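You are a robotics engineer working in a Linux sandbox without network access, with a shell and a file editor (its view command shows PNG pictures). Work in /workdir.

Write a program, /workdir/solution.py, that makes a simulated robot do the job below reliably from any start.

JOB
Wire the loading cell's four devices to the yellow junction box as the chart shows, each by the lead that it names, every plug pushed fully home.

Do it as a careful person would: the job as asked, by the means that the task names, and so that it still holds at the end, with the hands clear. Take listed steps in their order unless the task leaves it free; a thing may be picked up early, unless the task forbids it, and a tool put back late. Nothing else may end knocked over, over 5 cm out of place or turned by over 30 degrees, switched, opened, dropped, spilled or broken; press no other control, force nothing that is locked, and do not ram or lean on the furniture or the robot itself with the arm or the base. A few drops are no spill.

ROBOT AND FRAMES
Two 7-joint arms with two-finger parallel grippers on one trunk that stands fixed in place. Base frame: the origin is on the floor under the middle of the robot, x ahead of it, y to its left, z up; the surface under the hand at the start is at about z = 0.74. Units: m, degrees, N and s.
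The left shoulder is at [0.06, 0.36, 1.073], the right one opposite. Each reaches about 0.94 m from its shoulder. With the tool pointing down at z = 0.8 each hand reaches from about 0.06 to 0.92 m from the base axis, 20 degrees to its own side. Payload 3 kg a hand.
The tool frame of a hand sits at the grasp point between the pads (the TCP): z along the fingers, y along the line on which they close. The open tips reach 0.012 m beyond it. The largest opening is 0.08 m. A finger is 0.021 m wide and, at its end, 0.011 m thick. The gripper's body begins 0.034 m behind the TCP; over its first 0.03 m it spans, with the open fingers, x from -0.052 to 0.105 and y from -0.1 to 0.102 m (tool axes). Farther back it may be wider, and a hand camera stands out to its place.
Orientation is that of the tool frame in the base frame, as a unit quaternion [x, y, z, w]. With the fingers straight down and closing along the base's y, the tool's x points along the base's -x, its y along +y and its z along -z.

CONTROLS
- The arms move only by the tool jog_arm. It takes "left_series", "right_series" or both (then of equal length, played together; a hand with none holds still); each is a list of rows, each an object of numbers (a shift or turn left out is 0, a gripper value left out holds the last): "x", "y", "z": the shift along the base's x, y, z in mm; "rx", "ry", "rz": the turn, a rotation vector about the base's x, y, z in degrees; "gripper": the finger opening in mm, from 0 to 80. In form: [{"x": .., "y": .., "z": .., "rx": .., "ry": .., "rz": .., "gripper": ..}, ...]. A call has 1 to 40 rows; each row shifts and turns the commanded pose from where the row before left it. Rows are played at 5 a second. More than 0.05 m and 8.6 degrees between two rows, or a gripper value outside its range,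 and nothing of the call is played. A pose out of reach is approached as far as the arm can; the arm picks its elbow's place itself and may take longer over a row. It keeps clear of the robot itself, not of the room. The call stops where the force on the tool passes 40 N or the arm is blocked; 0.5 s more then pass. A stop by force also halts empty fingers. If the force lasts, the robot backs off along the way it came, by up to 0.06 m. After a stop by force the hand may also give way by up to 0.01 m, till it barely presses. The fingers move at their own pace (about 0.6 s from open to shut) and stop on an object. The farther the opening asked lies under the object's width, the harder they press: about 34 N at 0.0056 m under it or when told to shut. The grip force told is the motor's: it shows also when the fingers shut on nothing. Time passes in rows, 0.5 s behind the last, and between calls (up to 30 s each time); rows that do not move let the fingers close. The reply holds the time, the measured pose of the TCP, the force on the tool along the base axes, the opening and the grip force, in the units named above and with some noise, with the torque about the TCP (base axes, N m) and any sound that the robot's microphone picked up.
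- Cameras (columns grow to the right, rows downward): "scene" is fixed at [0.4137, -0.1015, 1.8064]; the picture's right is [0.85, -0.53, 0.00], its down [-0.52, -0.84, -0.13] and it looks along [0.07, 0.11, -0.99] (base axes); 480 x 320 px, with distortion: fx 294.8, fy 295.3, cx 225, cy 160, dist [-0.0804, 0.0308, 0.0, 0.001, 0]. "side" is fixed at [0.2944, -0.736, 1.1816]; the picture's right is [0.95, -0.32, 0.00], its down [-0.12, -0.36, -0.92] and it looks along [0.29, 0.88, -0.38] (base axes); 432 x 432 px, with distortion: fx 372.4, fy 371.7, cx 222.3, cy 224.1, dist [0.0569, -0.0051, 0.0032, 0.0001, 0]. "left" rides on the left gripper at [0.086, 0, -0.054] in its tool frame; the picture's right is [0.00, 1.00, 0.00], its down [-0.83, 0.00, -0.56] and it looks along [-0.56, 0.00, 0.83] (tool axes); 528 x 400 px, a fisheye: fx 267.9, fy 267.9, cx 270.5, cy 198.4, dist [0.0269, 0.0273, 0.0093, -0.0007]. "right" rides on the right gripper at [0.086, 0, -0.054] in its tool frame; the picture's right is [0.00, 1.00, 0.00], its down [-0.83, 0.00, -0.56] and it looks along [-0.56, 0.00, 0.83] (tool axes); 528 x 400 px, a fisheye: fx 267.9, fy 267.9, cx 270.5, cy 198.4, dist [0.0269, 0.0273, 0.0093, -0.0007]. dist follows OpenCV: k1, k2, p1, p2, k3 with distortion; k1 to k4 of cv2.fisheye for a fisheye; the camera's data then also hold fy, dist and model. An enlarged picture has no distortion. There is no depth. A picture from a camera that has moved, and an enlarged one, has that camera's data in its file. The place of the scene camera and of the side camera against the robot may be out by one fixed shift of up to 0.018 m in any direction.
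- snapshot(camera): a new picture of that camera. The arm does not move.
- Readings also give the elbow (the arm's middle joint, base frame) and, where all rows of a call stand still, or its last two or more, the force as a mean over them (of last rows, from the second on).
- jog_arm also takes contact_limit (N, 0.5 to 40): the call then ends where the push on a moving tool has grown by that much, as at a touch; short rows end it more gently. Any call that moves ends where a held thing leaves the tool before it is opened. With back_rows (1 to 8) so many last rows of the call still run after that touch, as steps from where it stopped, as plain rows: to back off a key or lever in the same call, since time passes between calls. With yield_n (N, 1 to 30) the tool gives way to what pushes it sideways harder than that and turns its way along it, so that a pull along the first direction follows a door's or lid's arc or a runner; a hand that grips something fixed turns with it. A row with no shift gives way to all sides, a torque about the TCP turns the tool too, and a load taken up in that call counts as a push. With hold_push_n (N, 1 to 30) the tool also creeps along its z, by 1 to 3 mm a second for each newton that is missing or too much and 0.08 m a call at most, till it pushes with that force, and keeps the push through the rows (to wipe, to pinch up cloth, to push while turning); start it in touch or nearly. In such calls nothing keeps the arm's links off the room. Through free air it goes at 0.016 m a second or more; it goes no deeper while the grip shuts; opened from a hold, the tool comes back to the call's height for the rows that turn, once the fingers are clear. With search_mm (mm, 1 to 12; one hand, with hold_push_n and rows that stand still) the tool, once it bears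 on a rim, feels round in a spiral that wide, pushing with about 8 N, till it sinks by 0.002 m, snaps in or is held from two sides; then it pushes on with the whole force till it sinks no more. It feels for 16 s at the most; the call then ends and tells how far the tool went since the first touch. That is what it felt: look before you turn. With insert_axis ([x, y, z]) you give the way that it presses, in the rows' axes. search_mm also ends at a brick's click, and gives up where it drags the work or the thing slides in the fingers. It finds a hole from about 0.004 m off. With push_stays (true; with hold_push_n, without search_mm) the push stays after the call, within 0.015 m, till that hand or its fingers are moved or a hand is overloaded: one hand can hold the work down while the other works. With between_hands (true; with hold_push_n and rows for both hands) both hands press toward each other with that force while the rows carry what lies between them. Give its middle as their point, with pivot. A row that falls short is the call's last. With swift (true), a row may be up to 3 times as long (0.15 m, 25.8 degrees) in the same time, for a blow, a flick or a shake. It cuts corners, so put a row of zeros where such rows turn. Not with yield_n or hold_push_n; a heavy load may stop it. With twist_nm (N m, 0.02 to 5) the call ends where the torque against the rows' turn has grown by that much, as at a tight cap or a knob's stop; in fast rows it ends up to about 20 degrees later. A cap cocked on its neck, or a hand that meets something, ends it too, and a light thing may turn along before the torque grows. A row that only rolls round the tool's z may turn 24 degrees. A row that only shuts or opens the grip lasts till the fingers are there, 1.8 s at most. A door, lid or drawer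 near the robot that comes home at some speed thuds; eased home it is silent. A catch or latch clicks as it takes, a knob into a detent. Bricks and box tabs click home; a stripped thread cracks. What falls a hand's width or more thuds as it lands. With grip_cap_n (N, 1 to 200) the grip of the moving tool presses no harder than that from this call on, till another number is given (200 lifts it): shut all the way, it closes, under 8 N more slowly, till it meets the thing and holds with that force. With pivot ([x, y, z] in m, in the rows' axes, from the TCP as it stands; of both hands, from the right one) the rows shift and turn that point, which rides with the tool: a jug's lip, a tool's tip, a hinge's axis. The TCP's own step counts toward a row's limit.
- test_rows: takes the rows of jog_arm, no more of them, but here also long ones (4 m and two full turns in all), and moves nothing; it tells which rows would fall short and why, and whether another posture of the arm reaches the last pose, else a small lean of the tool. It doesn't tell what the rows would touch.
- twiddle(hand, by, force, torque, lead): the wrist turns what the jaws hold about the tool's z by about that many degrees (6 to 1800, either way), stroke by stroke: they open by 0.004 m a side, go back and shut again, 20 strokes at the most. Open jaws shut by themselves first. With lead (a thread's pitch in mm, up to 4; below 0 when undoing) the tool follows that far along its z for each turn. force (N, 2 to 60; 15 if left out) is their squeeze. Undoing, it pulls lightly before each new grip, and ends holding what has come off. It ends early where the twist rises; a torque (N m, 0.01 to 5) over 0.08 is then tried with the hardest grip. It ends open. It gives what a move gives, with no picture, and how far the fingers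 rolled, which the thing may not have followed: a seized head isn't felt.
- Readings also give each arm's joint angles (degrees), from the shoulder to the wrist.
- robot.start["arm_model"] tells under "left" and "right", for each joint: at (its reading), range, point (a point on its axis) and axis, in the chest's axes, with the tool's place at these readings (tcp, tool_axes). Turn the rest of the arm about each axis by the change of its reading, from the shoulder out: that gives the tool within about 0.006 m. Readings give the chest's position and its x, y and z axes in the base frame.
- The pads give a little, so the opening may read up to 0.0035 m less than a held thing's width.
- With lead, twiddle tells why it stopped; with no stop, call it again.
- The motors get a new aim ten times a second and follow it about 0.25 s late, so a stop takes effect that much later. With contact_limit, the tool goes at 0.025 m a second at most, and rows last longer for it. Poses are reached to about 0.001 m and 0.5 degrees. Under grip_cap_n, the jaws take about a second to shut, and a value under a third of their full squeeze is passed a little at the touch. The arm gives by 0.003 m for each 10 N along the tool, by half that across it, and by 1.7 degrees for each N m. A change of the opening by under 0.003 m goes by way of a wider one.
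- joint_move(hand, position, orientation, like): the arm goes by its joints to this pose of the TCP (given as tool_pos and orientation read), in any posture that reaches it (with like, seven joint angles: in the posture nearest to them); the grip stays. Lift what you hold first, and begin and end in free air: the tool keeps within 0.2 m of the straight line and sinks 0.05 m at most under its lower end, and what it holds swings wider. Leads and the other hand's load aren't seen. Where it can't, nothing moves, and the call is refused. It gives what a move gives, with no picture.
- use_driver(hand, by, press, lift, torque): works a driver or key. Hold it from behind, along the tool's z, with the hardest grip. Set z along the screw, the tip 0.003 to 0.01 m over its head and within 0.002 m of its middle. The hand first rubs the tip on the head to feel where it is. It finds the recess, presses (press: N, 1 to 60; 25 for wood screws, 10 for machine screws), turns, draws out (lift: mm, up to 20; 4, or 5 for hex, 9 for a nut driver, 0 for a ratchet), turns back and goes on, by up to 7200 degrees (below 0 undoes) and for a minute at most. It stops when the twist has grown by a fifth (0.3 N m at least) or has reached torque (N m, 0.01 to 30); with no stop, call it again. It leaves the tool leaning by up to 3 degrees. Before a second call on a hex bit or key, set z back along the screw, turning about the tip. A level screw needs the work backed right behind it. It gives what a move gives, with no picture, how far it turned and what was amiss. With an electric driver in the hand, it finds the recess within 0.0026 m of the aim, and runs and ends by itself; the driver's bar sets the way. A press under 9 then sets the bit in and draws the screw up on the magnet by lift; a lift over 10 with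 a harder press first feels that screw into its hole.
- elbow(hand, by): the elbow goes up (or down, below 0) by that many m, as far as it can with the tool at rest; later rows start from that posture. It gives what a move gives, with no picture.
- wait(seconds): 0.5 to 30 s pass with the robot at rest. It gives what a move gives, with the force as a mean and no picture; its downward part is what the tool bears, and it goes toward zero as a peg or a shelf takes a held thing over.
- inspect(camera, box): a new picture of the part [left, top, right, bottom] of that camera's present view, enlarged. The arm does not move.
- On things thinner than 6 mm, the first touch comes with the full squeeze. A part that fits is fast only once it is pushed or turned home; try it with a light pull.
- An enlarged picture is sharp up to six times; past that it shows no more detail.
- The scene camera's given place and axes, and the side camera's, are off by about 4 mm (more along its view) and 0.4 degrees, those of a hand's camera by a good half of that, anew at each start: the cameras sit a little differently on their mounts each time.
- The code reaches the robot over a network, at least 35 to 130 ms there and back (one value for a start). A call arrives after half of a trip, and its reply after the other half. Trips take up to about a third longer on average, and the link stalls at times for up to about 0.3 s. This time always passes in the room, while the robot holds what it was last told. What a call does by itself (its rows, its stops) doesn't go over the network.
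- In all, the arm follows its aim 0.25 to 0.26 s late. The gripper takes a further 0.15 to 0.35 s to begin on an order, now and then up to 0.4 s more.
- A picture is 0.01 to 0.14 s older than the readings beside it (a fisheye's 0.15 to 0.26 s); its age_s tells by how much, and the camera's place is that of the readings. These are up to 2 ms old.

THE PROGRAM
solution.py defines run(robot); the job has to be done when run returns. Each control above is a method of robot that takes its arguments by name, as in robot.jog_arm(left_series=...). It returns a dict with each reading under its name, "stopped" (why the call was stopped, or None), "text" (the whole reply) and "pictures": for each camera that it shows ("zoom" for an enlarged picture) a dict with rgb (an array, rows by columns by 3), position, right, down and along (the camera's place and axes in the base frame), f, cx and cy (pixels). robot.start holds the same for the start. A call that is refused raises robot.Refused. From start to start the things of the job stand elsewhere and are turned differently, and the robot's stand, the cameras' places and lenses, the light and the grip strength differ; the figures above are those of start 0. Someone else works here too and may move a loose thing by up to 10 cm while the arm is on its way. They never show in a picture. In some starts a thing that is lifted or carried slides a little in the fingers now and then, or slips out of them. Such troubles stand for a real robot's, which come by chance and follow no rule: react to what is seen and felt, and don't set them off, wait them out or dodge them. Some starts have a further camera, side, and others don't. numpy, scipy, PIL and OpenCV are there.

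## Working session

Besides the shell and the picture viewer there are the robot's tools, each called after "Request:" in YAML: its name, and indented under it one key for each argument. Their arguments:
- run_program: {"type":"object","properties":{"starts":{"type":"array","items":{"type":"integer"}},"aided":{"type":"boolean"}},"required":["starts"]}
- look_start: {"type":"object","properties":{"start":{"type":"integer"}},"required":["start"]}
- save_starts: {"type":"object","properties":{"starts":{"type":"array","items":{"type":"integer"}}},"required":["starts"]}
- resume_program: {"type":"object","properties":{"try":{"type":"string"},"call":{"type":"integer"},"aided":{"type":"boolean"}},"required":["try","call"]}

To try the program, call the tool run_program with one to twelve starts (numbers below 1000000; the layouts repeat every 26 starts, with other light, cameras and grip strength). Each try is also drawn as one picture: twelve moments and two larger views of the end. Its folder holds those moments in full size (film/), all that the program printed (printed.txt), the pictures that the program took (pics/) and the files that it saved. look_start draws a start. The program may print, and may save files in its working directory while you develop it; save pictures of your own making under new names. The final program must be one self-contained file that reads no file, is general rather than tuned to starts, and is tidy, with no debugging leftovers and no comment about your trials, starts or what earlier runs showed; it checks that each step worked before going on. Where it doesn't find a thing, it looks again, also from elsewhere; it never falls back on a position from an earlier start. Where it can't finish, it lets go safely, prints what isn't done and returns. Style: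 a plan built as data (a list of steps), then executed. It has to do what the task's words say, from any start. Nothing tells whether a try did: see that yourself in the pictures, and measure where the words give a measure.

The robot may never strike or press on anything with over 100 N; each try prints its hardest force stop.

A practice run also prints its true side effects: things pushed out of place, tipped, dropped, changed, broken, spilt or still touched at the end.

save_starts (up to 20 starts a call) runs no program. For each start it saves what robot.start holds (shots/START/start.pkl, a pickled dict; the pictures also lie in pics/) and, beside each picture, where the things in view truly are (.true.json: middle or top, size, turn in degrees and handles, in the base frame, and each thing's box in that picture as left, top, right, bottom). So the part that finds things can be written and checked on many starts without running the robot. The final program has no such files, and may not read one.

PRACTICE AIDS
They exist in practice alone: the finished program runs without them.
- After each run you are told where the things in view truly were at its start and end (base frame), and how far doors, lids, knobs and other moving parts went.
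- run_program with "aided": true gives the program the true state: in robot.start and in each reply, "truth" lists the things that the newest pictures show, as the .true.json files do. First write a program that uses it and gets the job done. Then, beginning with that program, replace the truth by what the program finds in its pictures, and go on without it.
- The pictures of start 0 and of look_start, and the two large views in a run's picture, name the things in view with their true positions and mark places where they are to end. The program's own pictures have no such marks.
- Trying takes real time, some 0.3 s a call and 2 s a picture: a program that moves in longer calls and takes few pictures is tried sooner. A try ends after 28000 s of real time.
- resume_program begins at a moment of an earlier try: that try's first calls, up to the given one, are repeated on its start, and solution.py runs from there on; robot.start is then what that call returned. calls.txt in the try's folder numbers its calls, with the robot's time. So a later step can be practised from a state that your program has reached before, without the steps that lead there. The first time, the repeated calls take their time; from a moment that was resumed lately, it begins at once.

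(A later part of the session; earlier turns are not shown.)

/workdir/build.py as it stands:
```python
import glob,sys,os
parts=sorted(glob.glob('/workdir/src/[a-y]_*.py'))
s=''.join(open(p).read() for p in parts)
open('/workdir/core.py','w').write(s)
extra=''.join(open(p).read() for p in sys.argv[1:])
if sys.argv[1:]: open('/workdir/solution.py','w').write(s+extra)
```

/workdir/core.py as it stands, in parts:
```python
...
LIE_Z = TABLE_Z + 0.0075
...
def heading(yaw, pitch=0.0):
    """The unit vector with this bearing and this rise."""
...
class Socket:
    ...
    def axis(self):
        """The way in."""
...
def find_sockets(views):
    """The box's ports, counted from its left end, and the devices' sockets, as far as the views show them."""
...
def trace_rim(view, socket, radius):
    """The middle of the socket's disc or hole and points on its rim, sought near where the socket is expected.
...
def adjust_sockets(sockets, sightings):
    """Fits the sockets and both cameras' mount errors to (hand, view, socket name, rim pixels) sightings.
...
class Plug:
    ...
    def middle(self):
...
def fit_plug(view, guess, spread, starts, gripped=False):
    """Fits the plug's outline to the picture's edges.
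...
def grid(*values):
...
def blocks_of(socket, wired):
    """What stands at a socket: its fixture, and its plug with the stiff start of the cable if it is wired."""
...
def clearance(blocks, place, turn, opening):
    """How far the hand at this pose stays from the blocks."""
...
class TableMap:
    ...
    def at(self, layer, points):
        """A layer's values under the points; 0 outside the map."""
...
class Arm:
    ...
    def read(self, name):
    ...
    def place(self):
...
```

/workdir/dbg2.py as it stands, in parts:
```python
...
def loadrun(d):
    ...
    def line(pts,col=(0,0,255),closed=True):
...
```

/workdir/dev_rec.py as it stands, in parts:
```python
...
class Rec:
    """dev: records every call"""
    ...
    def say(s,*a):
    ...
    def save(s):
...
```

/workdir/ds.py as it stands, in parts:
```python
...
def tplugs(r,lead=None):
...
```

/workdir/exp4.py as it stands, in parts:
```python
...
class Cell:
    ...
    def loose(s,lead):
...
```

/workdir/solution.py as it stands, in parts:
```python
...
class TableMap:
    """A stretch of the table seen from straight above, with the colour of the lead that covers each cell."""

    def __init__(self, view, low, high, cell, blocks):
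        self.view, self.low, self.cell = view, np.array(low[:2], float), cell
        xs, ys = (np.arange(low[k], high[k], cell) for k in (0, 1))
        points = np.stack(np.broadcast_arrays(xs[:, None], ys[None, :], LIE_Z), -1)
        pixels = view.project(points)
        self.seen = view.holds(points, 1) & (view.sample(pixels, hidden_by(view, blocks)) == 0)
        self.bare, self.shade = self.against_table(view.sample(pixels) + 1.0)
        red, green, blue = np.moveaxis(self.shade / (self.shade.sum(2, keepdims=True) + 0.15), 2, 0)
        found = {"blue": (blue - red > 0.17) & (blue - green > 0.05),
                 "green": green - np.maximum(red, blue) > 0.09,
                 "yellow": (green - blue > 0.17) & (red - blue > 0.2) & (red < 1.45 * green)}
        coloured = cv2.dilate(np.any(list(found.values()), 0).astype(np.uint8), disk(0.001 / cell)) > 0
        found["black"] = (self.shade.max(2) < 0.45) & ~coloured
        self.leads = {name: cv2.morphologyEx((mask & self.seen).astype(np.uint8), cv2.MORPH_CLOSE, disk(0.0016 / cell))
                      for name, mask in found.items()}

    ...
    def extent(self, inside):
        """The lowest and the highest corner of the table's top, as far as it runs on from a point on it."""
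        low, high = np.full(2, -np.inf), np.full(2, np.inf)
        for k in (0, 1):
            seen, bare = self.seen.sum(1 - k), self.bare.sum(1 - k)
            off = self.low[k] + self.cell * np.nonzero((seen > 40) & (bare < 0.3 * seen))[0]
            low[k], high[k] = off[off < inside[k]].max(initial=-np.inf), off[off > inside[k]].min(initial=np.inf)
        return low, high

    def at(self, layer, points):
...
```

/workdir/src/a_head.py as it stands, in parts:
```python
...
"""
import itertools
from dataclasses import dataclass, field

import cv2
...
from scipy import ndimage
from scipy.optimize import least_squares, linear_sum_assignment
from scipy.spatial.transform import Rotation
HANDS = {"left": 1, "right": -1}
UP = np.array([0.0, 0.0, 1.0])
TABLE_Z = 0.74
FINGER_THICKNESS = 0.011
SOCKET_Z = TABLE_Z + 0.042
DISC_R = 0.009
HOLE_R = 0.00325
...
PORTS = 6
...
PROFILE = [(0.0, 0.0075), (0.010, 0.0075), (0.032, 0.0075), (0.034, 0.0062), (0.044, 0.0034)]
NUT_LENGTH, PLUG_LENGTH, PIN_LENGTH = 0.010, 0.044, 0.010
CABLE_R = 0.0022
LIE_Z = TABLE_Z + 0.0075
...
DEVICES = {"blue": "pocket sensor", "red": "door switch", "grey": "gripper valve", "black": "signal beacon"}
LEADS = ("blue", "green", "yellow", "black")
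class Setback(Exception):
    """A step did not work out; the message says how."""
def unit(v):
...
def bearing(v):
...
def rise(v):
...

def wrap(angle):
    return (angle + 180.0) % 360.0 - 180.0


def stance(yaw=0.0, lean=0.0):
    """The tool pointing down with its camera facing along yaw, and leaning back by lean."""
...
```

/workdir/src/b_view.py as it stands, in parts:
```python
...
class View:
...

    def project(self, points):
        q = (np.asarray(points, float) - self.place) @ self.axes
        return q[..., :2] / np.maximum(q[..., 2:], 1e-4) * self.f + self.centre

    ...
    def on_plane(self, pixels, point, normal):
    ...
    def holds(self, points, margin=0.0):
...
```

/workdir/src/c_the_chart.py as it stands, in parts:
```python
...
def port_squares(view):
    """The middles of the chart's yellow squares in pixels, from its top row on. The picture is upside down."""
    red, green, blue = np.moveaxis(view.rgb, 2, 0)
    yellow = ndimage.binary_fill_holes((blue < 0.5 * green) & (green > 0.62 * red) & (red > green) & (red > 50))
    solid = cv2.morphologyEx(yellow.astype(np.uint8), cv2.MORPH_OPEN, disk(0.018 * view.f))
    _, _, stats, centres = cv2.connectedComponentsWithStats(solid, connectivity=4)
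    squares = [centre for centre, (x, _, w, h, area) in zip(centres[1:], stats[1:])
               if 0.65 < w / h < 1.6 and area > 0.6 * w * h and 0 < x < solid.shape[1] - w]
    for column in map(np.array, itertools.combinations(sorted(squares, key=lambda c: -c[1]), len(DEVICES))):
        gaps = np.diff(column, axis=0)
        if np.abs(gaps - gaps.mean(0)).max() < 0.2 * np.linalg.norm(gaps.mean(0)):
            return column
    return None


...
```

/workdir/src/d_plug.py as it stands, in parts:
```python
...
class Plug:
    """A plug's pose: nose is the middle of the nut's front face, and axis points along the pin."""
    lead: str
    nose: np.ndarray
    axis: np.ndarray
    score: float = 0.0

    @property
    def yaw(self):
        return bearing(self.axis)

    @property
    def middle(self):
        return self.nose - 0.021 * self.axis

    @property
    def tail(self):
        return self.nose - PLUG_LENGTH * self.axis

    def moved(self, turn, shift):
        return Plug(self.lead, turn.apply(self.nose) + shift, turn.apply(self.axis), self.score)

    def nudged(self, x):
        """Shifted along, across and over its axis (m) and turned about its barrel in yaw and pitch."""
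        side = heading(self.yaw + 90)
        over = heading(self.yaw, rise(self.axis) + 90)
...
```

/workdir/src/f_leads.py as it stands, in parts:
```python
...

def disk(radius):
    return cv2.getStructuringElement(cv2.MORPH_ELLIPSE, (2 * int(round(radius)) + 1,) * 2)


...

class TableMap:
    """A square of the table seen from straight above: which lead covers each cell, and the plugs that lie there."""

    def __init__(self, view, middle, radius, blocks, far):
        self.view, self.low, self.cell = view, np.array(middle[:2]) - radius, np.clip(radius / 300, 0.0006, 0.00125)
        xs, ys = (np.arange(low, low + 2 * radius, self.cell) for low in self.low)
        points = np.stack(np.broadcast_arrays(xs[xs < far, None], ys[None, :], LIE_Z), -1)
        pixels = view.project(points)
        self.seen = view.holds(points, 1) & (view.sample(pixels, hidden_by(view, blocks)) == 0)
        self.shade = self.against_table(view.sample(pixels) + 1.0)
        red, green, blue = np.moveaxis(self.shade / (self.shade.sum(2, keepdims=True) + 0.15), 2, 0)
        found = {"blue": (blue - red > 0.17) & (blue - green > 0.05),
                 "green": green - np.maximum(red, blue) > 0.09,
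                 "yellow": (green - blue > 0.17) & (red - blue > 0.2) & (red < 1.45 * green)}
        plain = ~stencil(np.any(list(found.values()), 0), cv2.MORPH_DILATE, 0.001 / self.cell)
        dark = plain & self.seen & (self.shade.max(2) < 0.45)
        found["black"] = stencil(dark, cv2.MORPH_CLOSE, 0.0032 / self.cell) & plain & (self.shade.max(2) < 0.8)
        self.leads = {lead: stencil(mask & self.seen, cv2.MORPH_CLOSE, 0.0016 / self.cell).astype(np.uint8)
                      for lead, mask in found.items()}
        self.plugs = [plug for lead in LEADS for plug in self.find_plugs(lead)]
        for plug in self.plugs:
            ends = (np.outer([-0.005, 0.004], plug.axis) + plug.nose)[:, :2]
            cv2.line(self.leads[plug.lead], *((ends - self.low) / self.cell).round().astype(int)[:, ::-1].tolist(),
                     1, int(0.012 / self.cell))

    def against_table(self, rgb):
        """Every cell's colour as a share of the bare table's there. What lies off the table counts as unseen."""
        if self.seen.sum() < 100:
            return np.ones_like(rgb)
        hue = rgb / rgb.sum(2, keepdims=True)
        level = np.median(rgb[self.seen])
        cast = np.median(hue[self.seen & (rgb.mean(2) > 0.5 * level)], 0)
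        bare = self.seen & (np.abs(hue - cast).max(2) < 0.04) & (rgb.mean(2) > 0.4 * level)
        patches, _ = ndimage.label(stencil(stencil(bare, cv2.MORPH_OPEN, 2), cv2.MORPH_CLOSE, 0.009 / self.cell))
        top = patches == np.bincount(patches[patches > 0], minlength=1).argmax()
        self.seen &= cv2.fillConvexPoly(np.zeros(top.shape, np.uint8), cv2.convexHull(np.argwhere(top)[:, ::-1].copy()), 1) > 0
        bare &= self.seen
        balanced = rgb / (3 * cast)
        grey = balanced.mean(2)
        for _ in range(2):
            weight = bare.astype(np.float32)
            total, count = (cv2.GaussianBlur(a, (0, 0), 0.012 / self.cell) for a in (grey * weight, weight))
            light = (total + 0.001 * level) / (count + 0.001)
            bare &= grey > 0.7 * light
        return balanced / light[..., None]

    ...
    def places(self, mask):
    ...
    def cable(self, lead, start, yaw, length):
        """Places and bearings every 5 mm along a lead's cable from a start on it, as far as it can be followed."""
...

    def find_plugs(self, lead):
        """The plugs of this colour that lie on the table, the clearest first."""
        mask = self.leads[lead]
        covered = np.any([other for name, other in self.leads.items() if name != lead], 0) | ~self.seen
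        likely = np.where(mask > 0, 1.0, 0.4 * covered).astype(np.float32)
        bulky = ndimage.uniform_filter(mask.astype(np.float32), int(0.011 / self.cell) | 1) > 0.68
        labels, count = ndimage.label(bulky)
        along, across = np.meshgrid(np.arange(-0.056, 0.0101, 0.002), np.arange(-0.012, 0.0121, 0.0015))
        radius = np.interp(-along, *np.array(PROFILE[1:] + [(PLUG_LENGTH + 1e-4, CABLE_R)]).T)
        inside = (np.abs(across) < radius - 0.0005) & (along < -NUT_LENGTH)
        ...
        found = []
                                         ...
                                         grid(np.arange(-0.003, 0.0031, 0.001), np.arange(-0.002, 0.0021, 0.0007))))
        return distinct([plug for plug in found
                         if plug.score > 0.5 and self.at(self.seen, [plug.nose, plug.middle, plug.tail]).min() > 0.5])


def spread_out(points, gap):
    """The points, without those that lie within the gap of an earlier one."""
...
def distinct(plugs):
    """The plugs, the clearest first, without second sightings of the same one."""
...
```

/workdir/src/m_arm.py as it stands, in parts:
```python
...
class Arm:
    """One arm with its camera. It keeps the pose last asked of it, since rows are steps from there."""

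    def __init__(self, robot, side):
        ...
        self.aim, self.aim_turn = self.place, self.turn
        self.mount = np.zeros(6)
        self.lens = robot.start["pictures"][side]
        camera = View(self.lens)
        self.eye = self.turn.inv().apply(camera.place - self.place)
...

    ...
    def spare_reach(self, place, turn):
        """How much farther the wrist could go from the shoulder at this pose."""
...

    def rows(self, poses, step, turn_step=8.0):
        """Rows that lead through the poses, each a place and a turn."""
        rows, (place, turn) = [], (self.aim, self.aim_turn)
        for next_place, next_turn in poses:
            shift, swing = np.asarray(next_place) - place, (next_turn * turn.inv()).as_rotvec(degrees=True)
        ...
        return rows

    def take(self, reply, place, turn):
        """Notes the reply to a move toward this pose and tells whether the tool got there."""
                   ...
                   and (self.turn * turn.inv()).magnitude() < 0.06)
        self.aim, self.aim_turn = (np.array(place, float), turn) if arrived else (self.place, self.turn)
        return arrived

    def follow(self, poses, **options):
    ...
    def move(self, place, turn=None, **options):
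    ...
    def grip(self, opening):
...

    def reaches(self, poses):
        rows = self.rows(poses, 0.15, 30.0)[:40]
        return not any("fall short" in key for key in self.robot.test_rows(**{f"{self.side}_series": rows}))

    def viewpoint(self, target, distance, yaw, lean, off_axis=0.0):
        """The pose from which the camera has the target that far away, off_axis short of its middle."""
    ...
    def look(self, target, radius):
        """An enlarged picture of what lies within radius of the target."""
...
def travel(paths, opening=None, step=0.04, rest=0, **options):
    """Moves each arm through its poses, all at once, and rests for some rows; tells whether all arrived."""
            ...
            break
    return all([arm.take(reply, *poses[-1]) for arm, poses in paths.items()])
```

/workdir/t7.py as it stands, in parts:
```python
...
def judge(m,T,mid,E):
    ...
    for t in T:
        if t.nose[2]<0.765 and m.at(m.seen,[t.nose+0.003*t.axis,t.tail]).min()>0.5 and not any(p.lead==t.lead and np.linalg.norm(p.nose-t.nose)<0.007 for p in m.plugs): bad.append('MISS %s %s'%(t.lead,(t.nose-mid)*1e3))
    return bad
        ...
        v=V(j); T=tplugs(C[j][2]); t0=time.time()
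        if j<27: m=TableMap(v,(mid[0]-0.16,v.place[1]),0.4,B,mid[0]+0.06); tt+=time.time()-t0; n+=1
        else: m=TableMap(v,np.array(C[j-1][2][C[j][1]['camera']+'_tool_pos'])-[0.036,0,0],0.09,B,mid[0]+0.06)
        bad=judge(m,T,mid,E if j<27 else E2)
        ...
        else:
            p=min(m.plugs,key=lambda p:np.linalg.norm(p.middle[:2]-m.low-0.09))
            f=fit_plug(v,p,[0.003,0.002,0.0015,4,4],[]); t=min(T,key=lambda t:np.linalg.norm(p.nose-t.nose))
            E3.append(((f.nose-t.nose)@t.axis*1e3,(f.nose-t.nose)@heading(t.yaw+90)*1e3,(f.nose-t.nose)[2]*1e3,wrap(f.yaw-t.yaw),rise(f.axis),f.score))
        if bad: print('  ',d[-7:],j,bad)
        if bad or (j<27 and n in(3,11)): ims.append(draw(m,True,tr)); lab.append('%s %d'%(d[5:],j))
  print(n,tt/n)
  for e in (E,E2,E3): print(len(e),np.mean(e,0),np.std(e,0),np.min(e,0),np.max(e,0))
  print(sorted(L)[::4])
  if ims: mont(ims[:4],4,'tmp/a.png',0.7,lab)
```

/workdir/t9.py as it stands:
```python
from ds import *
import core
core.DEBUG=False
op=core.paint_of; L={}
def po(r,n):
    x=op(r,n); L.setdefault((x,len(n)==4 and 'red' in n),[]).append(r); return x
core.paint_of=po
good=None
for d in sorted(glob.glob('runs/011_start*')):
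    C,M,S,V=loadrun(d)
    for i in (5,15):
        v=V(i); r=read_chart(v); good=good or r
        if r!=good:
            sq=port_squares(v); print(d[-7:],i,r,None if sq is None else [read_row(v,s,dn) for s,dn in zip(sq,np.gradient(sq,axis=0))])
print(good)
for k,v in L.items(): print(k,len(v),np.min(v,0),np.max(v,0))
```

View /workdir/tmp/a.png

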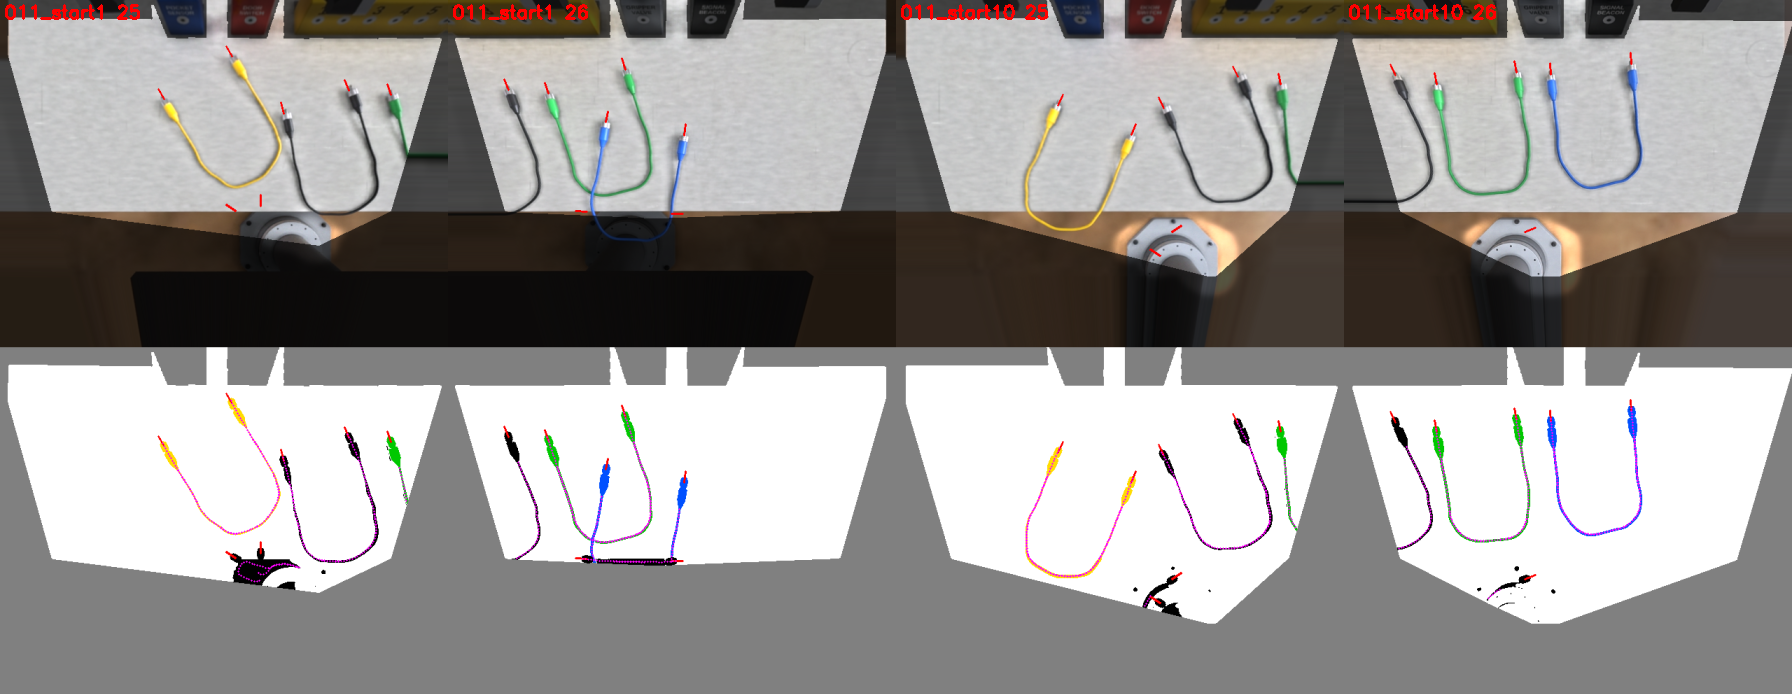

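```bash
cd /workdir && python3 - <<'E'
s=open('src/f_leads.py').read()
s=s.replace("""    def __init__(self, view, middle, radius, blocks, far):
        self.view, self.low, self.cell = view, np.array(middle[:2]) - radius, np.clip(radius / 300, 0.0006, 0.00125)
        xs, ys = (np.arange(low, low + 2 * radius, self.cell) for low in self.low)
        points = np.stack(np.broadcast_arrays(xs[xs < far, None], ys[None, :], LIE_Z), -1)
""","""    def __init__(self, view, low, high, cell, blocks):
        self.view, self.low, self.cell = view, np.array(low[:2], float), cell
        xs, ys = (np.arange(low[k], high[k], cell) for k in (0, 1))
        points = np.stack(np.broadcast_arrays(xs[:, None], ys[None, :], LIE_Z), -1)
""")
a=s.index("        patches, _ = ndimage.label(stencil"); b=s.index("        bare &= self.seen\n")
s=s[:a]+"""        for k in (0, 1):
            seen = self.seen.sum(k, keepdims=True)
            off = (bare.sum(k, keepdims=True) < 0.3 * seen) & (seen * self.cell > 0.1)
            stretches, _ = ndimage.label(~off)
            self.seen &= stretches == np.bincount(stretches.ravel(), (bare.sum(k) * ~off).ravel()).argmax()
"""+s[b:]
s=s.replace('"""A square of the table','"""A stretch of the table')
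open('src/f_leads.py','w').write(s)
s=open('t7.py').read()
s=s.replace("m=TableMap(v,(mid[0]-0.16,v.place[1]),0.4,B,mid[0]+0.06); tt","m=TableMap(v,(mid[0]-0.42,v.place[1]-0.4),(mid[0]+0.06,v.place[1]+0.4),0.00125,B); edge=m.places(m.seen)[:,0].min(); ED.append(edge-mid[0]); tt")
s=s.replace("else: m=TableMap(v,np.array(C[j-1][2][C[j][1]['camera']+'_tool_pos'])-[0.036,0,0],0.09,B,mid[0]+0.06)","else: c=np.array(C[j-1][2][C[j][1]['camera']+'_tool_pos'])[:2]-[0.036,0]; m=TableMap(v,np.maximum(c-0.09,[edge,-9]),c+0.09,0.0006,B)")
s=s.replace("m.low-0.09","c").replace("L=[]","L=[];ED=[]").replace("print(sorted(L)[::4])","print(np.array(ED)*1e3)")
s=s.replace("f=fit_plug(v,p,[0.003,0.002,0.0015,4,4],[])","f=fit_plug(v,p,[0.005,0.002,0.0006,4,1.5],grid(np.arange(-0.009,0.0031,0.001),[-0.001,0,0.001],[0],[-4,0,4],[0]))")
s=s.replace("if bad or (j<27 and n in(3,11))","if bad")
open('t7.py','w').write(s)
E
python3 build.py; python3 t7.py
```

```text
Traceback (most recent call last):
  File "/workdir/t7.py", line 35, in <module>
    if j<27: m=TableMap(v,(mid[0]-0.42,v.place[1]-0.4),(mid[0]+0.06,v.place[1]+0.4),0.00125,B); edge=m.places(m.seen)[:,0].min(); ED.append(edge-mid[0]); tt+=time.time()-t0; n+=1
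               ~~~~~~~~^^^^^^^^^^^^^^^^^^^^^^^^^^^^^^^^^^^^^^^^^^^^^^^^^^^^^^^^^^^^^^^^^^^^^^^
  File "/workdir/core.py", line 576, in __init__
    self.shade = self.against_table(view.sample(pixels) + 1.0)
                 ~~~~~~~~~~~~~~~~~~^^^^^^^^^^^^^^^^^^^^^^^^^^^
  File "/workdir/core.py", line 604, in against_table
    self.seen &= stretches == np.bincount(stretches.ravel(), (bare.sum(k) * ~off).ravel()).argmax()
                              ~~~~~~~~~~~^^^^^^^^^^^^^^^^^^^^^^^^^^^^^^^^^^^^^^^^^^^^^^^^^
ValueError: The weights and list don't have the same length.
```

```bash
cd /workdir && python3 - <<'E'
s=open('src/f_leads.py').read()
a=s.index("        for k in (0, 1):\n            seen = self.seen.sum(k"); b=s.index("        bare &= self.seen\n")
s=s[:a]+"""        for k in (0, 1):
            seen, count = self.seen.sum(k), bare.sum(k)
            off = ndimage.binary_opening((count < 0.3 * seen) & (seen * self.cell > 0.1), np.ones(int(0.025 / self.cell)))
            stretches, _ = ndimage.label(~off)
            self.seen &= np.expand_dims(stretches == np.bincount(stretches, count * ~off).argmax(), k)
"""+s[b:]
open('src/f_leads.py','w').write(s)
E
python3 build.py; python3 t7.py
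```

```text
   start10 38 ['FALSE black 0.95 e=7/4', 'MISS black [-133.04  178.13  -34.89]']
   start12 26 ['MISS black [-75.76   1.51 -34.67]']
   _start4 25 ['FALSE black 0.96 e=7/6', 'MISS black [-82.53  36.3  -35.08]']
   _start4 36 ['FALSE black 0.85 e=8/6', 'MISS black [-39.53 173.3  -35.08]']
   _start4 38 ['FALSE black 0.55 e=80/9']
   _start5 25 ['FALSE black 0.79 e=11/10']
   _start5 38 ['FALSE black 0.92 e=9/5', 'MISS black [-146.67   61.96  -34.89]']
20 0.6534710884094238
100 [2.03 0.61 0.38 0.94] [1.18 1.75 1.7  0.06] [-1.54 -2.76 -4.    0.71] [4.5  5.73 5.   1.  ]
86 [2.45 0.75 0.45 0.95] [1.14 1.54 1.5  0.08] [-0.2  -1.9  -2.    0.71] [5.26 5.42 6.   1.  ]
60 [ 0.54  0.33 -0.6   0.23 -1.12  0.71] [0.83 0.95 0.48 0.92 0.57 0.05] [-1.53 -1.16 -2.33 -0.65 -1.92  0.62] [2.69 3.43 0.24 5.47 0.69 0.8 ]
[-318.75 -317.5  -317.5  -320.   -317.5  -317.5  -318.75 -317.5  -317.5  -318.75 -317.5  -318.75 -318.75 -317.5  -318.75 -317.5  -317.5  -317.5  -317.5  -318.75]
```

View /workdir/tmp/a.png

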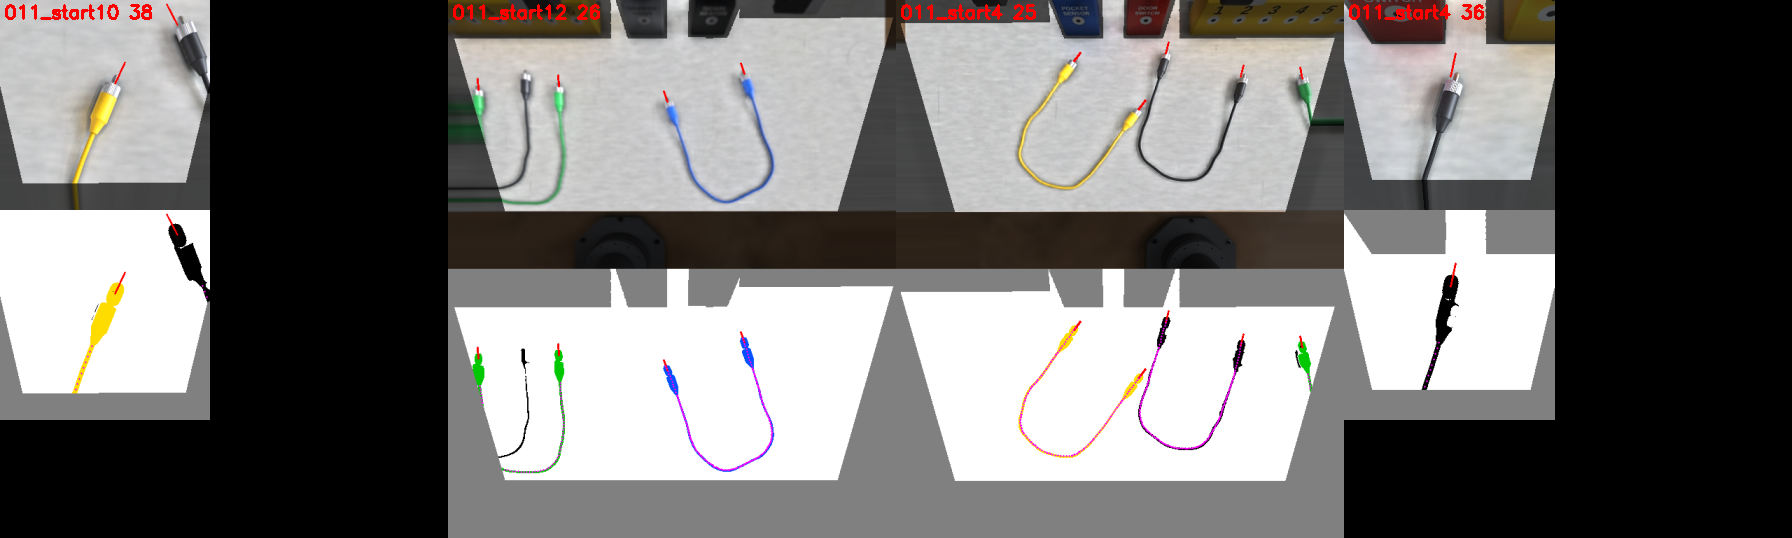

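```bash
cd /workdir && cat > t10.py <<'E'
from ds import *
A=[];Sd=[];Cb=[]
for d in sorted(glob.glob('runs/011_start*')):
    C,M,S,V=loadrun(d); mid=(S['port 1'].centre+S['port 6'].centre)/2
    B=[b for s in S.values() for b in blocks_of(s,False)]
    for j in (25,26,28,30,32,34,36,38):
        v=V(j); T=tplugs(C[j][2])
        if j<27: m=TableMap(v,(mid[0]-0.315,v.place[1]-0.4),(mid[0]+0.06,v.place[1]+0.4),0.00125,B)
        else: c=np.array(C[j-1][2][C[j][1]['camera']+'_tool_pos'])[:2]-[0.036,0]; m=TableMap(v,c-0.09,c+0.09,0.0006,B)
        sh=m.shade.max(2)
        for t in T:
            if m.at(m.seen,[t.nose,t.tail]).min()<0.5: continue
            p=min(m.plugs,key=lambda p:np.linalg.norm(p.nose-t.nose))
            if np.linalg.norm(p.nose-t.nose)>0.005: p=t
            al=np.arange(0.014,0.03,0.001)
            prof=[np.median(m.at(sh,p.nose-al[:,None]*p.axis+a*heading(p.yaw+90))) for a in np.arange(-0.014,0.0141,0.001)]
            (A if t.lead=='black' else Sd).append(prof)
A=np.array(A);Sd=np.array(Sd)
for q in (50,90,100): print('black',q,np.percentile(A,q,axis=0)[7:22])
for q in (0,10,50): print('shadow',q,np.percentile(Sd,q,axis=0)[np.r_[:8,21:29]])
E
python3 t10.py
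```

```text
black 50 [0.53 0.49 0.49 0.52 0.44 0.36 0.32 0.3  0.3  0.29 0.28 0.3  0.31 0.34 0.41]
black 90 [0.8  0.81 0.82 0.75 0.75 0.64 0.55 0.48 0.4  0.36 0.36 0.34 0.37 0.45 0.67]
black 100 [0.97 1.06 1.09 1.02 0.87 0.92 0.85 0.74 0.61 0.51 0.44 0.43 0.43 0.64 0.75]
shadow 0 [0.42 0.43 0.42 0.46 0.48 0.51 0.62 0.64 0.52 0.36 0.39 0.4  0.34 0.32 0.36 0.4 ]
shadow 10 [0.91 0.87 0.83 0.76 0.74 0.71 0.78 0.95 0.65 0.52 0.48 0.49 0.52 0.56 0.6  0.63]
shadow 50 [0.98 0.98 0.96 0.94 0.91 0.88 0.98 1.15 0.85 0.77 0.7  0.72 0.75 0.78 0.8  0.82]
```

```bash
cd /workdir && python3 - <<'E'
s=open('src/f_leads.py').read()
a=s.index("        plain = ~stencil"); b=s.index("    def against_table")
s=s[:a]+'''        coloured, tone = np.any(list(found.values()), 0), self.shade.max(2)
        plain = self.seen & ~self.grown(coloured, 0.001)
        shadowed = self.grown(self.grown(coloured, 0.004, cv2.MORPH_OPEN), 0.011)
        found["black"] = plain & (tone < np.where(shadowed, 0.36, 0.45))
        self.leads = {lead: self.grown(mask & self.seen, 0.0016, cv2.MORPH_CLOSE) for lead, mask in found.items()}
        sheen = self.grown(self.leads["black"], 0.007) & (tone < 0.62) & ~shadowed
        glossy = self.grown(self.leads["black"] | sheen, 0.0032, cv2.MORPH_CLOSE) & plain & (tone < 0.9)
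        self.plugs = distinct([plug for lead, mask in {**self.leads, "black": glossy}.items()
                               for plug in self.find_plugs(lead, mask)])
        for plug in self.plugs:
            ends = (plug.nose - np.outer([0.028, -0.003], plug.axis))[:, :2]
            pixels = ((ends - self.low) / cell).round().astype(int)[:, ::-1].tolist()
            cv2.line(self.leads[plug.lead].view(np.uint8), *pixels, 1, int(0.012 / cell))

    def grown(self, mask, radius, operation=cv2.MORPH_DILATE):
        disk = cv2.getStructuringElement(cv2.MORPH_ELLIPSE, (2 * round(radius / self.cell) + 1,) * 2)
        return cv2.morphologyEx(mask.astype(np.uint8), operation, disk) > 0

'''+s[b:]
a=s.index("def disk(radius)"); b=s.index("class TableMap")
s=s[:a]+s[b:]
s=s.replace("def find_plugs(self, lead):","def find_plugs(self, lead, mask):").replace("        mask = self.leads[lead]\n","")
s=s.replace('''        """The plugs of this colour that lie on the table, the clearest first."""''','''        """The places where the mask has the shape of a plug."""''')
s=s.replace("np.where(mask > 0,","np.where(mask,")
s=s.replace("""        return distinct([plug for plug in found
                         if plug.score > 0.5 and self.at(self.seen, [plug.nose, plug.middle, plug.tail]).min() > 0.5])""","""        return [plug for plug in found
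                if plug.score > 0.5 and self.at(self.seen, [plug.nose, plug.middle, plug.tail]).min() > 0.5]""")
open('src/f_leads.py','w').write(s)
s=open('src/c_the_chart.py').read()
s=s.replace("""    solid = cv2.morphologyEx(yellow.astype(np.uint8), cv2.MORPH_OPEN, disk(0.018 * view.f))""","""    disk = cv2.getStructuringElement(cv2.MORPH_ELLIPSE, (int(0.037 * view.f) | 1,) * 2)
    solid = cv2.morphologyEx(yellow.astype(np.uint8), cv2.MORPH_OPEN, disk)""")
open('src/c_the_chart.py','w').write(s)
s=open('t7.py').read()
s=s.replace("grid(np.arange(-0.009,0.0031,0.001),[-0.001,0,0.001],[0],[-4,0,4],[0])","grid(np.arange(-0.011,0.0031,0.001),np.arange(-0.003,0.0031,0.001),[0],[-5,0,5],[0])").replace("e>7 or","e>12 or").replace("t.nose)<0.007","t.nose)<0.012")
open('t7.py','w').write(s)
E
python3 build.py; time python3 t7.py; python3 t9.py | head -3
```

```text
   _start1 25 ['FALSE black 0.62 e=194/175', 'FALSE black 0.60 e=153/-173', 'FALSE black 0.58 e=189/-74', 'FALSE black 0.55 e=78/10', 'FALSE black 0.53 e=170/175']
   _start1 26 ['FALSE black 0.56 e=672/136']
   start10 25 ['FALSE black 0.66 e=201/169', 'FALSE black 0.58 e=108/-23']
   start11 25 ['FALSE black 0.58 e=203/167']
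   start12 25 ['FALSE black 0.60 e=194/178', 'FALSE black 0.57 e=77/10', 'FALSE black 0.56 e=151/-170']
   start15 25 ['FALSE black 0.64 e=206/164', 'FALSE black 0.56 e=151/-172', 'FALSE black 0.56 e=79/8']
   start16 25 ['FALSE black 0.63 e=209/157', 'FALSE black 0.53 e=112/-23']
   start16 38 ['FALSE black 0.58 e=75/7']
   _start4 25 ['FALSE black 0.80 e=16/15', 'FALSE black 0.62 e=198/-168', 'FALSE black 0.62 e=197/174', 'FALSE black 0.60 e=151/-171', 'FALSE black 0.60 e=78/9', 'MISS black [-82.53  36.3  -35.08]']
   _start4 36 ['FALSE black 0.89 e=12/9', 'MISS black [-39.53 173.3  -35.08]']
   _start4 38 ['FALSE black 0.58 e=178/171', 'FALSE black 0.55 e=138/-168']
   _start5 25 ['FALSE black 0.82 e=18/16', 'FALSE black 0.60 e=75/8', 'FALSE black 0.56 e=117/14']
   _start5 38 ['FALSE black 0.61 e=65/11']
20 0.755510938167572
101 [2.14 0.34 0.09 0.95] [1.14 1.89 1.82 0.03] [-1.54 -3.91 -4.    0.84] [4.9 5.7 5.  1. ]
88 [2.21 0.41 0.2  0.97] [1.09 1.44 1.32 0.04] [-0.2  -2.34 -2.    0.8 ] [4.98 5.4  5.   1.  ]
60 [ 0.55  0.22 -0.61  0.08 -1.14  0.72] [0.83 0.75 0.47 0.42 0.56 0.05] [-1.53 -1.13 -2.34 -0.64 -1.91  0.62] [2.69 1.85 0.25 1.26 0.7  0.8 ]
[-318.75 -317.5  -317.5  -320.   -317.5  -317.5  -318.75 -317.5  -317.5  -318.75 -317.5  -318.75 -318.75 -317.5  -318.75 -317.5  -317.5  -317.5  -317.5  -318.75]
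start16 15 None None
_start5 15 None None
{'pocket sensor': 'black', 'port 2': 'black', 'door switch': 'yellow', 'port 4': 'yellow', 'gripper valve': 'blue', 'port 3': 'blue', 'signal beacon': 'green', 'port 6': 'green'}
real	1m2.230s
user	1m1.328s
sys	0m1.054s
```

```bash
cd /workdir && python3 - <<'E'
s=open('src/f_leads.py').read()
a=s.index("        sheen = self.grown"); b=s.index("        self.plugs = distinct")
s=s[:a]+'''        glossy = self.grown(plain & (tone < 0.48), 0.0032, cv2.MORPH_CLOSE) & plain & (tone < 0.85)
'''+s[b:]
s=s.replace("if plug.score > 0.5 and","if plug.score > 0.6 and")
open('src/f_leads.py','w').write(s)
E
python3 build.py; time python3 t7.py
```

```text
   _start5 25 ['FALSE black 0.79 e=14/13']
20 0.5325614929199218
102 [2.14 0.64 0.38 0.95] [1.17 1.81 1.74 0.06] [-1.54 -2.76 -4.    0.7 ] [4.7  6.21 6.   1.  ]
89 [2.43 0.69 0.37 0.96] [1.25 1.71 1.59 0.06] [-0.2  -1.9  -2.    0.76] [5.06 8.35 8.   1.  ]
60 [ 0.55  0.22 -0.61  0.08 -1.14  0.72] [0.83 0.76 0.47 0.4  0.56 0.05] [-1.53 -1.13 -2.34 -0.64 -1.91  0.62] [2.69 2.05 0.25 1.09 0.7  0.8 ]
[-318.75 -317.5  -317.5  -320.   -317.5  -317.5  -318.75 -317.5  -317.5  -318.75 -317.5  -318.75 -318.75 -317.5  -318.75 -317.5  -317.5  -317.5  -317.5  -318.75]
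real	0m47.639s
user	0m46.861s
sys	0m0.980s
```

```bash
cd /workdir && python3 - <<'E'
s=open('src/a_head.py').read()
s=s.replace("import itertools\nfrom dataclasses import dataclass, field\n","import copy\nimport functools\nimport itertools\nfrom dataclasses import dataclass\n")
s=s.replace("from scipy.optimize import least_squares, linear_sum_assignment","from scipy.optimize import least_squares")
s=s.replace("NUT_LENGTH, PLUG_LENGTH, PIN_LENGTH = 0.010, 0.044, 0.010\nCABLE_R = 0.0022","NUT_LENGTH, PLUG_LENGTH, PIN_LENGTH = 0.010, 0.044, 0.010\nCABLE_R, CABLE_LENGTH = 0.0022, 0.40")
s=s.replace('''def wrap(angle):''','''def apart(a, b):
    """The distance over the table between two places."""
    return float(np.hypot(a[0] - b[0], a[1] - b[1]))


def wrap(angle):''')
open('src/a_head.py','w').write(s)

s=open('src/b_view.py').read()
s=s.replace('''    def project(self, points):''','''    def moved(self, turn, shift):
        other = copy.copy(self)
        other.place, other.axes = turn.apply(self.place) + shift, turn.as_matrix() @ self.axes
        return other

    def project(self, points):''')
open('src/b_view.py','w').write(s)

s=open('src/d_plug.py').read()
s+='''

def fit_lying(view, guess, doubt):
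    """Fits a plug that lies on the table within doubt of the guess."""
    starts = grid(np.arange(-1.3, 0.71, 0.1) * doubt, np.arange(-0.45, 0.46, 0.15) * doubt, [0], (-6, 0, 6), [0])
    return fit_plug(view, guess, [0.5 * doubt, 0.25 * doubt, 0.0008, 4, 2], starts)


def fit_gripped(view, guess):
    """Fits a plug between the pads, which stand upright in the view's frame; it may have slid or tipped there."""
    starts = grid([0], (-0.0012, 0, 0.0012), np.arange(-0.006, 0.0031, 0.0007), [0], (-5, 0, 5))
    plug = fit_plug(view, guess, [0.002, 0.0015, 0.002, 0.7, 2], starts, True)
    if plug.score > 0.68:
        return plug
    starts = grid(np.arange(-0.009, 0.0091, 0.003), [0], np.arange(-0.009, 0.0051, 0.001), [0], np.arange(-24, 25, 6))
    return max(plug, fit_plug(view, guess, [0.005, 0.0015, 0.004, 0.7, 10], starts, True), key=lambda p: p.score)


def fit_seated(view, socket, lead):
    """Fits the plug in a socket; it may stand proud of it, or hang from it by its pin."""
    starts = [(-gap, 0, -0.024 * np.sin(np.radians(droop)), yaw, droop)
              for gap, yaw, droop in grid(np.arange(-0.002, 0.0101, 0.001), (-4, 0, 4), (0, 10, 20))]
    return fit_plug(view, Plug(lead, socket.centre, socket.axis), [0.005, 0.002, 0.003, 3, 6], starts)
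'''
open('src/d_plug.py','w').write(s)

s=open('src/f_leads.py').read()
s=s.replace('''    def find_plugs(self''','''    def in_the_way(self, hold):
        """The leads that lie across this hold, or where its fingers would come down."""
        half = hold.opening / 2 + FINGER_THICKNESS + 0.001
        steps = grid(np.arange(-0.011, 0.0121, 0.001), np.arange(-half, half, 0.001))
        points = hold.place + steps @ [heading(hold.yaw), heading(hold.yaw + 90)]
        beside = np.abs(steps[:, 1]) > hold.opening / 2 + 0.003
        return {lead for lead, mask in self.leads.items()
                if self.at(mask, points[beside] if lead == hold.plug.lead else points).sum() > 10}

    def litter(self, plug):
        """The share of the table round this pose of a plug that other leads cover or that is not seen."""
        steps = grid(np.arange(-0.075, 0.02, 0.002), np.arange(-0.036, 0.037, 0.002))
        points = plug.nose + steps @ [plug.axis, heading(plug.yaw + 90)]
        free = self.seen & ~np.any([mask for lead, mask in self.leads.items() if lead != plug.lead], 0)
        return 1 - np.average(self.at(free, points), weights=0.045 - np.abs(steps[:, 1]))

    def find_plugs(self''')
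open('src/f_leads.py','w').write(s)

s=open('src/m_arm.py').read()
s=s.replace('''    """One arm with its camera. It keeps the pose last asked of it, since rows are steps from there."""''','''    """One arm with its camera. Rows are steps from its aim: the pose last asked, or the one where it came to rest."""''')
s=s.replace('''        self.mount = np.zeros(6)
''','''        self.mount = np.zeros(6)
        self.held = None
''')
s=s.replace('''    @property
    def force(self):
        return np.array(self.reply.get(f"{self.side}_mean force", self.read("contact_force")), float)

''','')
s=s.replace('''    def rows(self, poses, step, turn_step=8.0):
        """Rows that lead through the poses, each a place and a turn."""
        rows, (place, turn) = [], (self.aim, self.aim_turn)
''','''    def within_reach(self, place, turn):
        """The pose, drawn toward the shoulder as far as it has to be."""
        while self.spare_reach(place, turn) < 0.025:
            place = place + 0.005 * heading(bearing(self.shoulder - place))
        return place, turn

    def rows(self, poses, step):
        """Rows that lead through the poses, each a place and a turn, in steps no longer than this."""
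        rows, place, turn, turn_step = [], self.aim, self.aim_turn, min(8.0, 400 * step)
''')
s=s.replace("def take(self, reply, place, turn):","def take(self, reply, place, turn, rested):")
s=s.replace("(np.array(place, float), turn) if arrived else","(np.array(place, float), turn) if arrived and not rested else")
s=s.replace('''        rows = self.rows(poses, 0.15, 30.0)[:40]''','''        rows = self.rows(poses, 0.04)[:40]''')
s=s.replace("arm.take(reply, *poses[-1])","arm.take(reply, *poses[-1], rest > 0)")
s=s.replace('''    def reaches(self''','''    def listen(self, sound):
        return sound in str(self.reply.get("heard"))

    def reaches(self''')
open('src/m_arm.py','w').write(s)
E
cat > src/n_holds.py <<'E'


# ---------------------------------------------------------------- ways to hold a plug

# How far behind a plug's nose the TCP stands, by the tool's lean. The more it leans, the more room a fixture has.
SETBACKS = {14: 0.026, 22: 0.0315}
RELEASE_OPENING = 0.022


def grip_height(lean):
    """The height of the TCP at which the fingertips' lowest corner is just off the table."""
    return TABLE_Z + 0.001 + 0.012 * np.cos(np.radians(lean)) + 0.0105 * np.sin(np.radians(lean))


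def well_held(lead, lean):
    """A plug in the tool's frame, as a hold with this lean takes it off the table."""
    level = Plug(lead, np.array([SETBACKS[lean], 0, LIE_Z - grip_height(lean)]), heading(0))
    return level.moved(stance(0, lean).inv(), 0)


def strain(arm, place, turn):
    """The cost of a pose for how near it is to the end of the arm's reach; endless beyond that."""
    spare = arm.spare_reach(place, turn)
    return 10 * max(0.06 - spare, 0) if spare > 0.02 else np.inf


@dataclass
class Hold:
    """A grip on a plug or on the cable behind it. plug is how it will lie once the fingers have shut."""
    arm: Arm
    plug: Plug
    back: float
    yaw: float
    lean: float
    opening: float
    cost: float

    @property
    def place(self):
        return np.r_[(self.plug.nose - self.back * self.plug.axis)[:2], grip_height(self.lean)]

    @property
    def turn(self):
        return stance(self.yaw, self.lean)

    @property
    def on_cable(self):
        return self.back > PLUG_LENGTH


def hold_at(arm, lead, spot, yaw, back, lean, opening, cost, reverse=False):
    plug = Plug(lead, np.r_[spot[:2], LIE_Z] + back * heading(yaw), heading(yaw))
    hold = Hold(arm, plug, back, wrap(yaw + 180 * reverse), lean, opening, cost)
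    hold.cost += strain(arm, hold.place, hold.turn) + 0.03 * max(abs(hold.yaw) - 90, 0)
    return hold


def plug_holds(arm, plug):
    """Holds on the plug's barrel. Fingers that are twisted against the plug swing it round as they shut."""
    return [hold_at(arm, plug.lead, plug.nose - back * plug.axis, plug.yaw + twist, back, lean,
                    0.023 + 0.0004 * abs(twist), 0.05 * abs(twist))
            for lean, back in SETBACKS.items() for twist in (0, -10, 10, -20, 20) if plug.score > 0]


def cable_holds(arm, plug, table):
    """Holds on the cable behind the plug, from either side."""
    trail = table.cable(plug.lead, plug.tail, plug.yaw + 180, 0.12)
    return [hold_at(arm, plug.lead, spot, yaw + 180, PLUG_LENGTH + 0.005 * (k + 1), lean, 0.016, 1 + 0.08 * k + reverse, reverse)
            for k, (spot, yaw) in enumerate(trail) if k > 1 and k % 2 == 0 for lean in (0, 20) for reverse in (False, True)]


@dataclass
class Way:
    """A stance in which an arm can push a plug into a socket, unless one of the blockers is wired."""
    arm: Arm
    lean: float
    roll: Rotation
    turn: Rotation
    blockers: set
    cost: float


def ways_into(socket, sockets, arms):
    """An arm gains reach by rolling its hand about the plug toward its own shoulder."""
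    ways = []
    for arm, lean, angle in itertools.product(arms, SETBACKS, (0, 10, 19, 27)):
        roll = Rotation.from_rotvec(-HANDS[arm.side] * angle * socket.axis, degrees=True)
        turn = roll * stance(socket.yaw, lean)
        place = socket.centre - turn.apply(well_held("", lean).nose)
        low = place - 0.03 * socket.axis - 0.01 * roll.apply(UP)
        cost = 0.01 * lean + 0.04 * angle + strain(arm, place, turn)
        if cost < np.inf and all(clearance(blocks_of(other, False), place, turn, RELEASE_OPENING) > 0.002 for other in sockets):
            blockers = {other.name for other in sockets if other is not socket and
                        min(clearance(blocks_of(other, True), p, turn, RELEASE_OPENING) for p in (place, low)) < 0.002}
            ways.append(Way(arm, lean, roll, turn, blockers, cost))
    return ways
E
cat > src/o_cell.py <<'E'


# ---------------------------------------------------------------- looking at the cell

# From where the hands look for the sockets: x, y to each one's own side, z and the lean.
LOOKOUTS = ((0.45, 0.21, 1.05, 20), (0.38, 0.28, 1.03, 25), (0.50, 0.15, 1.00, 15))
# From where the cameras map the table: back from the row of sockets, and aside from its middle.
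OVERLOOKS = ((0.24, 0.26), (0.10, 0.16), (0.20, 0.46))


class Cell:
    """The robot with what it has seen and done in the cell."""

    def __init__(self, robot):
        self.robot = robot
        self.arms = [Arm(robot, side) for side in HANDS]
        self.sockets, self.chart, self.ways = {}, {}, {}
        self.wired, self.unsure = set(), set()
        self.maps, self.loose, self.table_edge = [], [], None
        self.misses, self.shifts = [], dict.fromkeys(LEADS, 0)

    @property
    def middle(self):
        """The middle of the box's row of ports."""
        return (self.sockets["port 1"].centre + self.sockets[f"port {PORTS}"].centre) / 2

    def blocks(self):
        return [block for name, socket in self.sockets.items() for block in blocks_of(socket, name in self.wired)]

    def open_sockets(self, lead):
        return [name for name in self.chart if self.chart[name] == lead and name not in self.wired]

    def ends(self, lead):
        """The lead's plugs as far as they are known, wired or loose."""
        wired = [self.sockets[name] for name in self.wired if self.chart[name] == lead]
        return [Plug(lead, s.centre, s.axis) for s in wired] + [plug for plug in self.loose if plug.lead == lead]

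    def park(self, arm):
        place = np.array([0.42, 0.48 * HANDS[arm.side], 1.05])
        if np.linalg.norm(arm.place - place) > 0.02:
            arm.move(place, stance())

    def go(self, arm, *poses, **options):
        """Moves one arm through free air, with the other out of its way."""
        for other in self.arms:
            if other is not arm:
                self.park(other)
        return arm.follow(poses, rest=2, **options)

    def survey(self):
        """Finds the sockets, reads the chart and works out how each socket can be reached."""
        views = []
        for x, y, z, lean in LOOKOUTS:
            travel({arm: [([x, y * HANDS[arm.side], z], stance(0, lean))] for arm in self.arms}, opening=0.08, rest=2)
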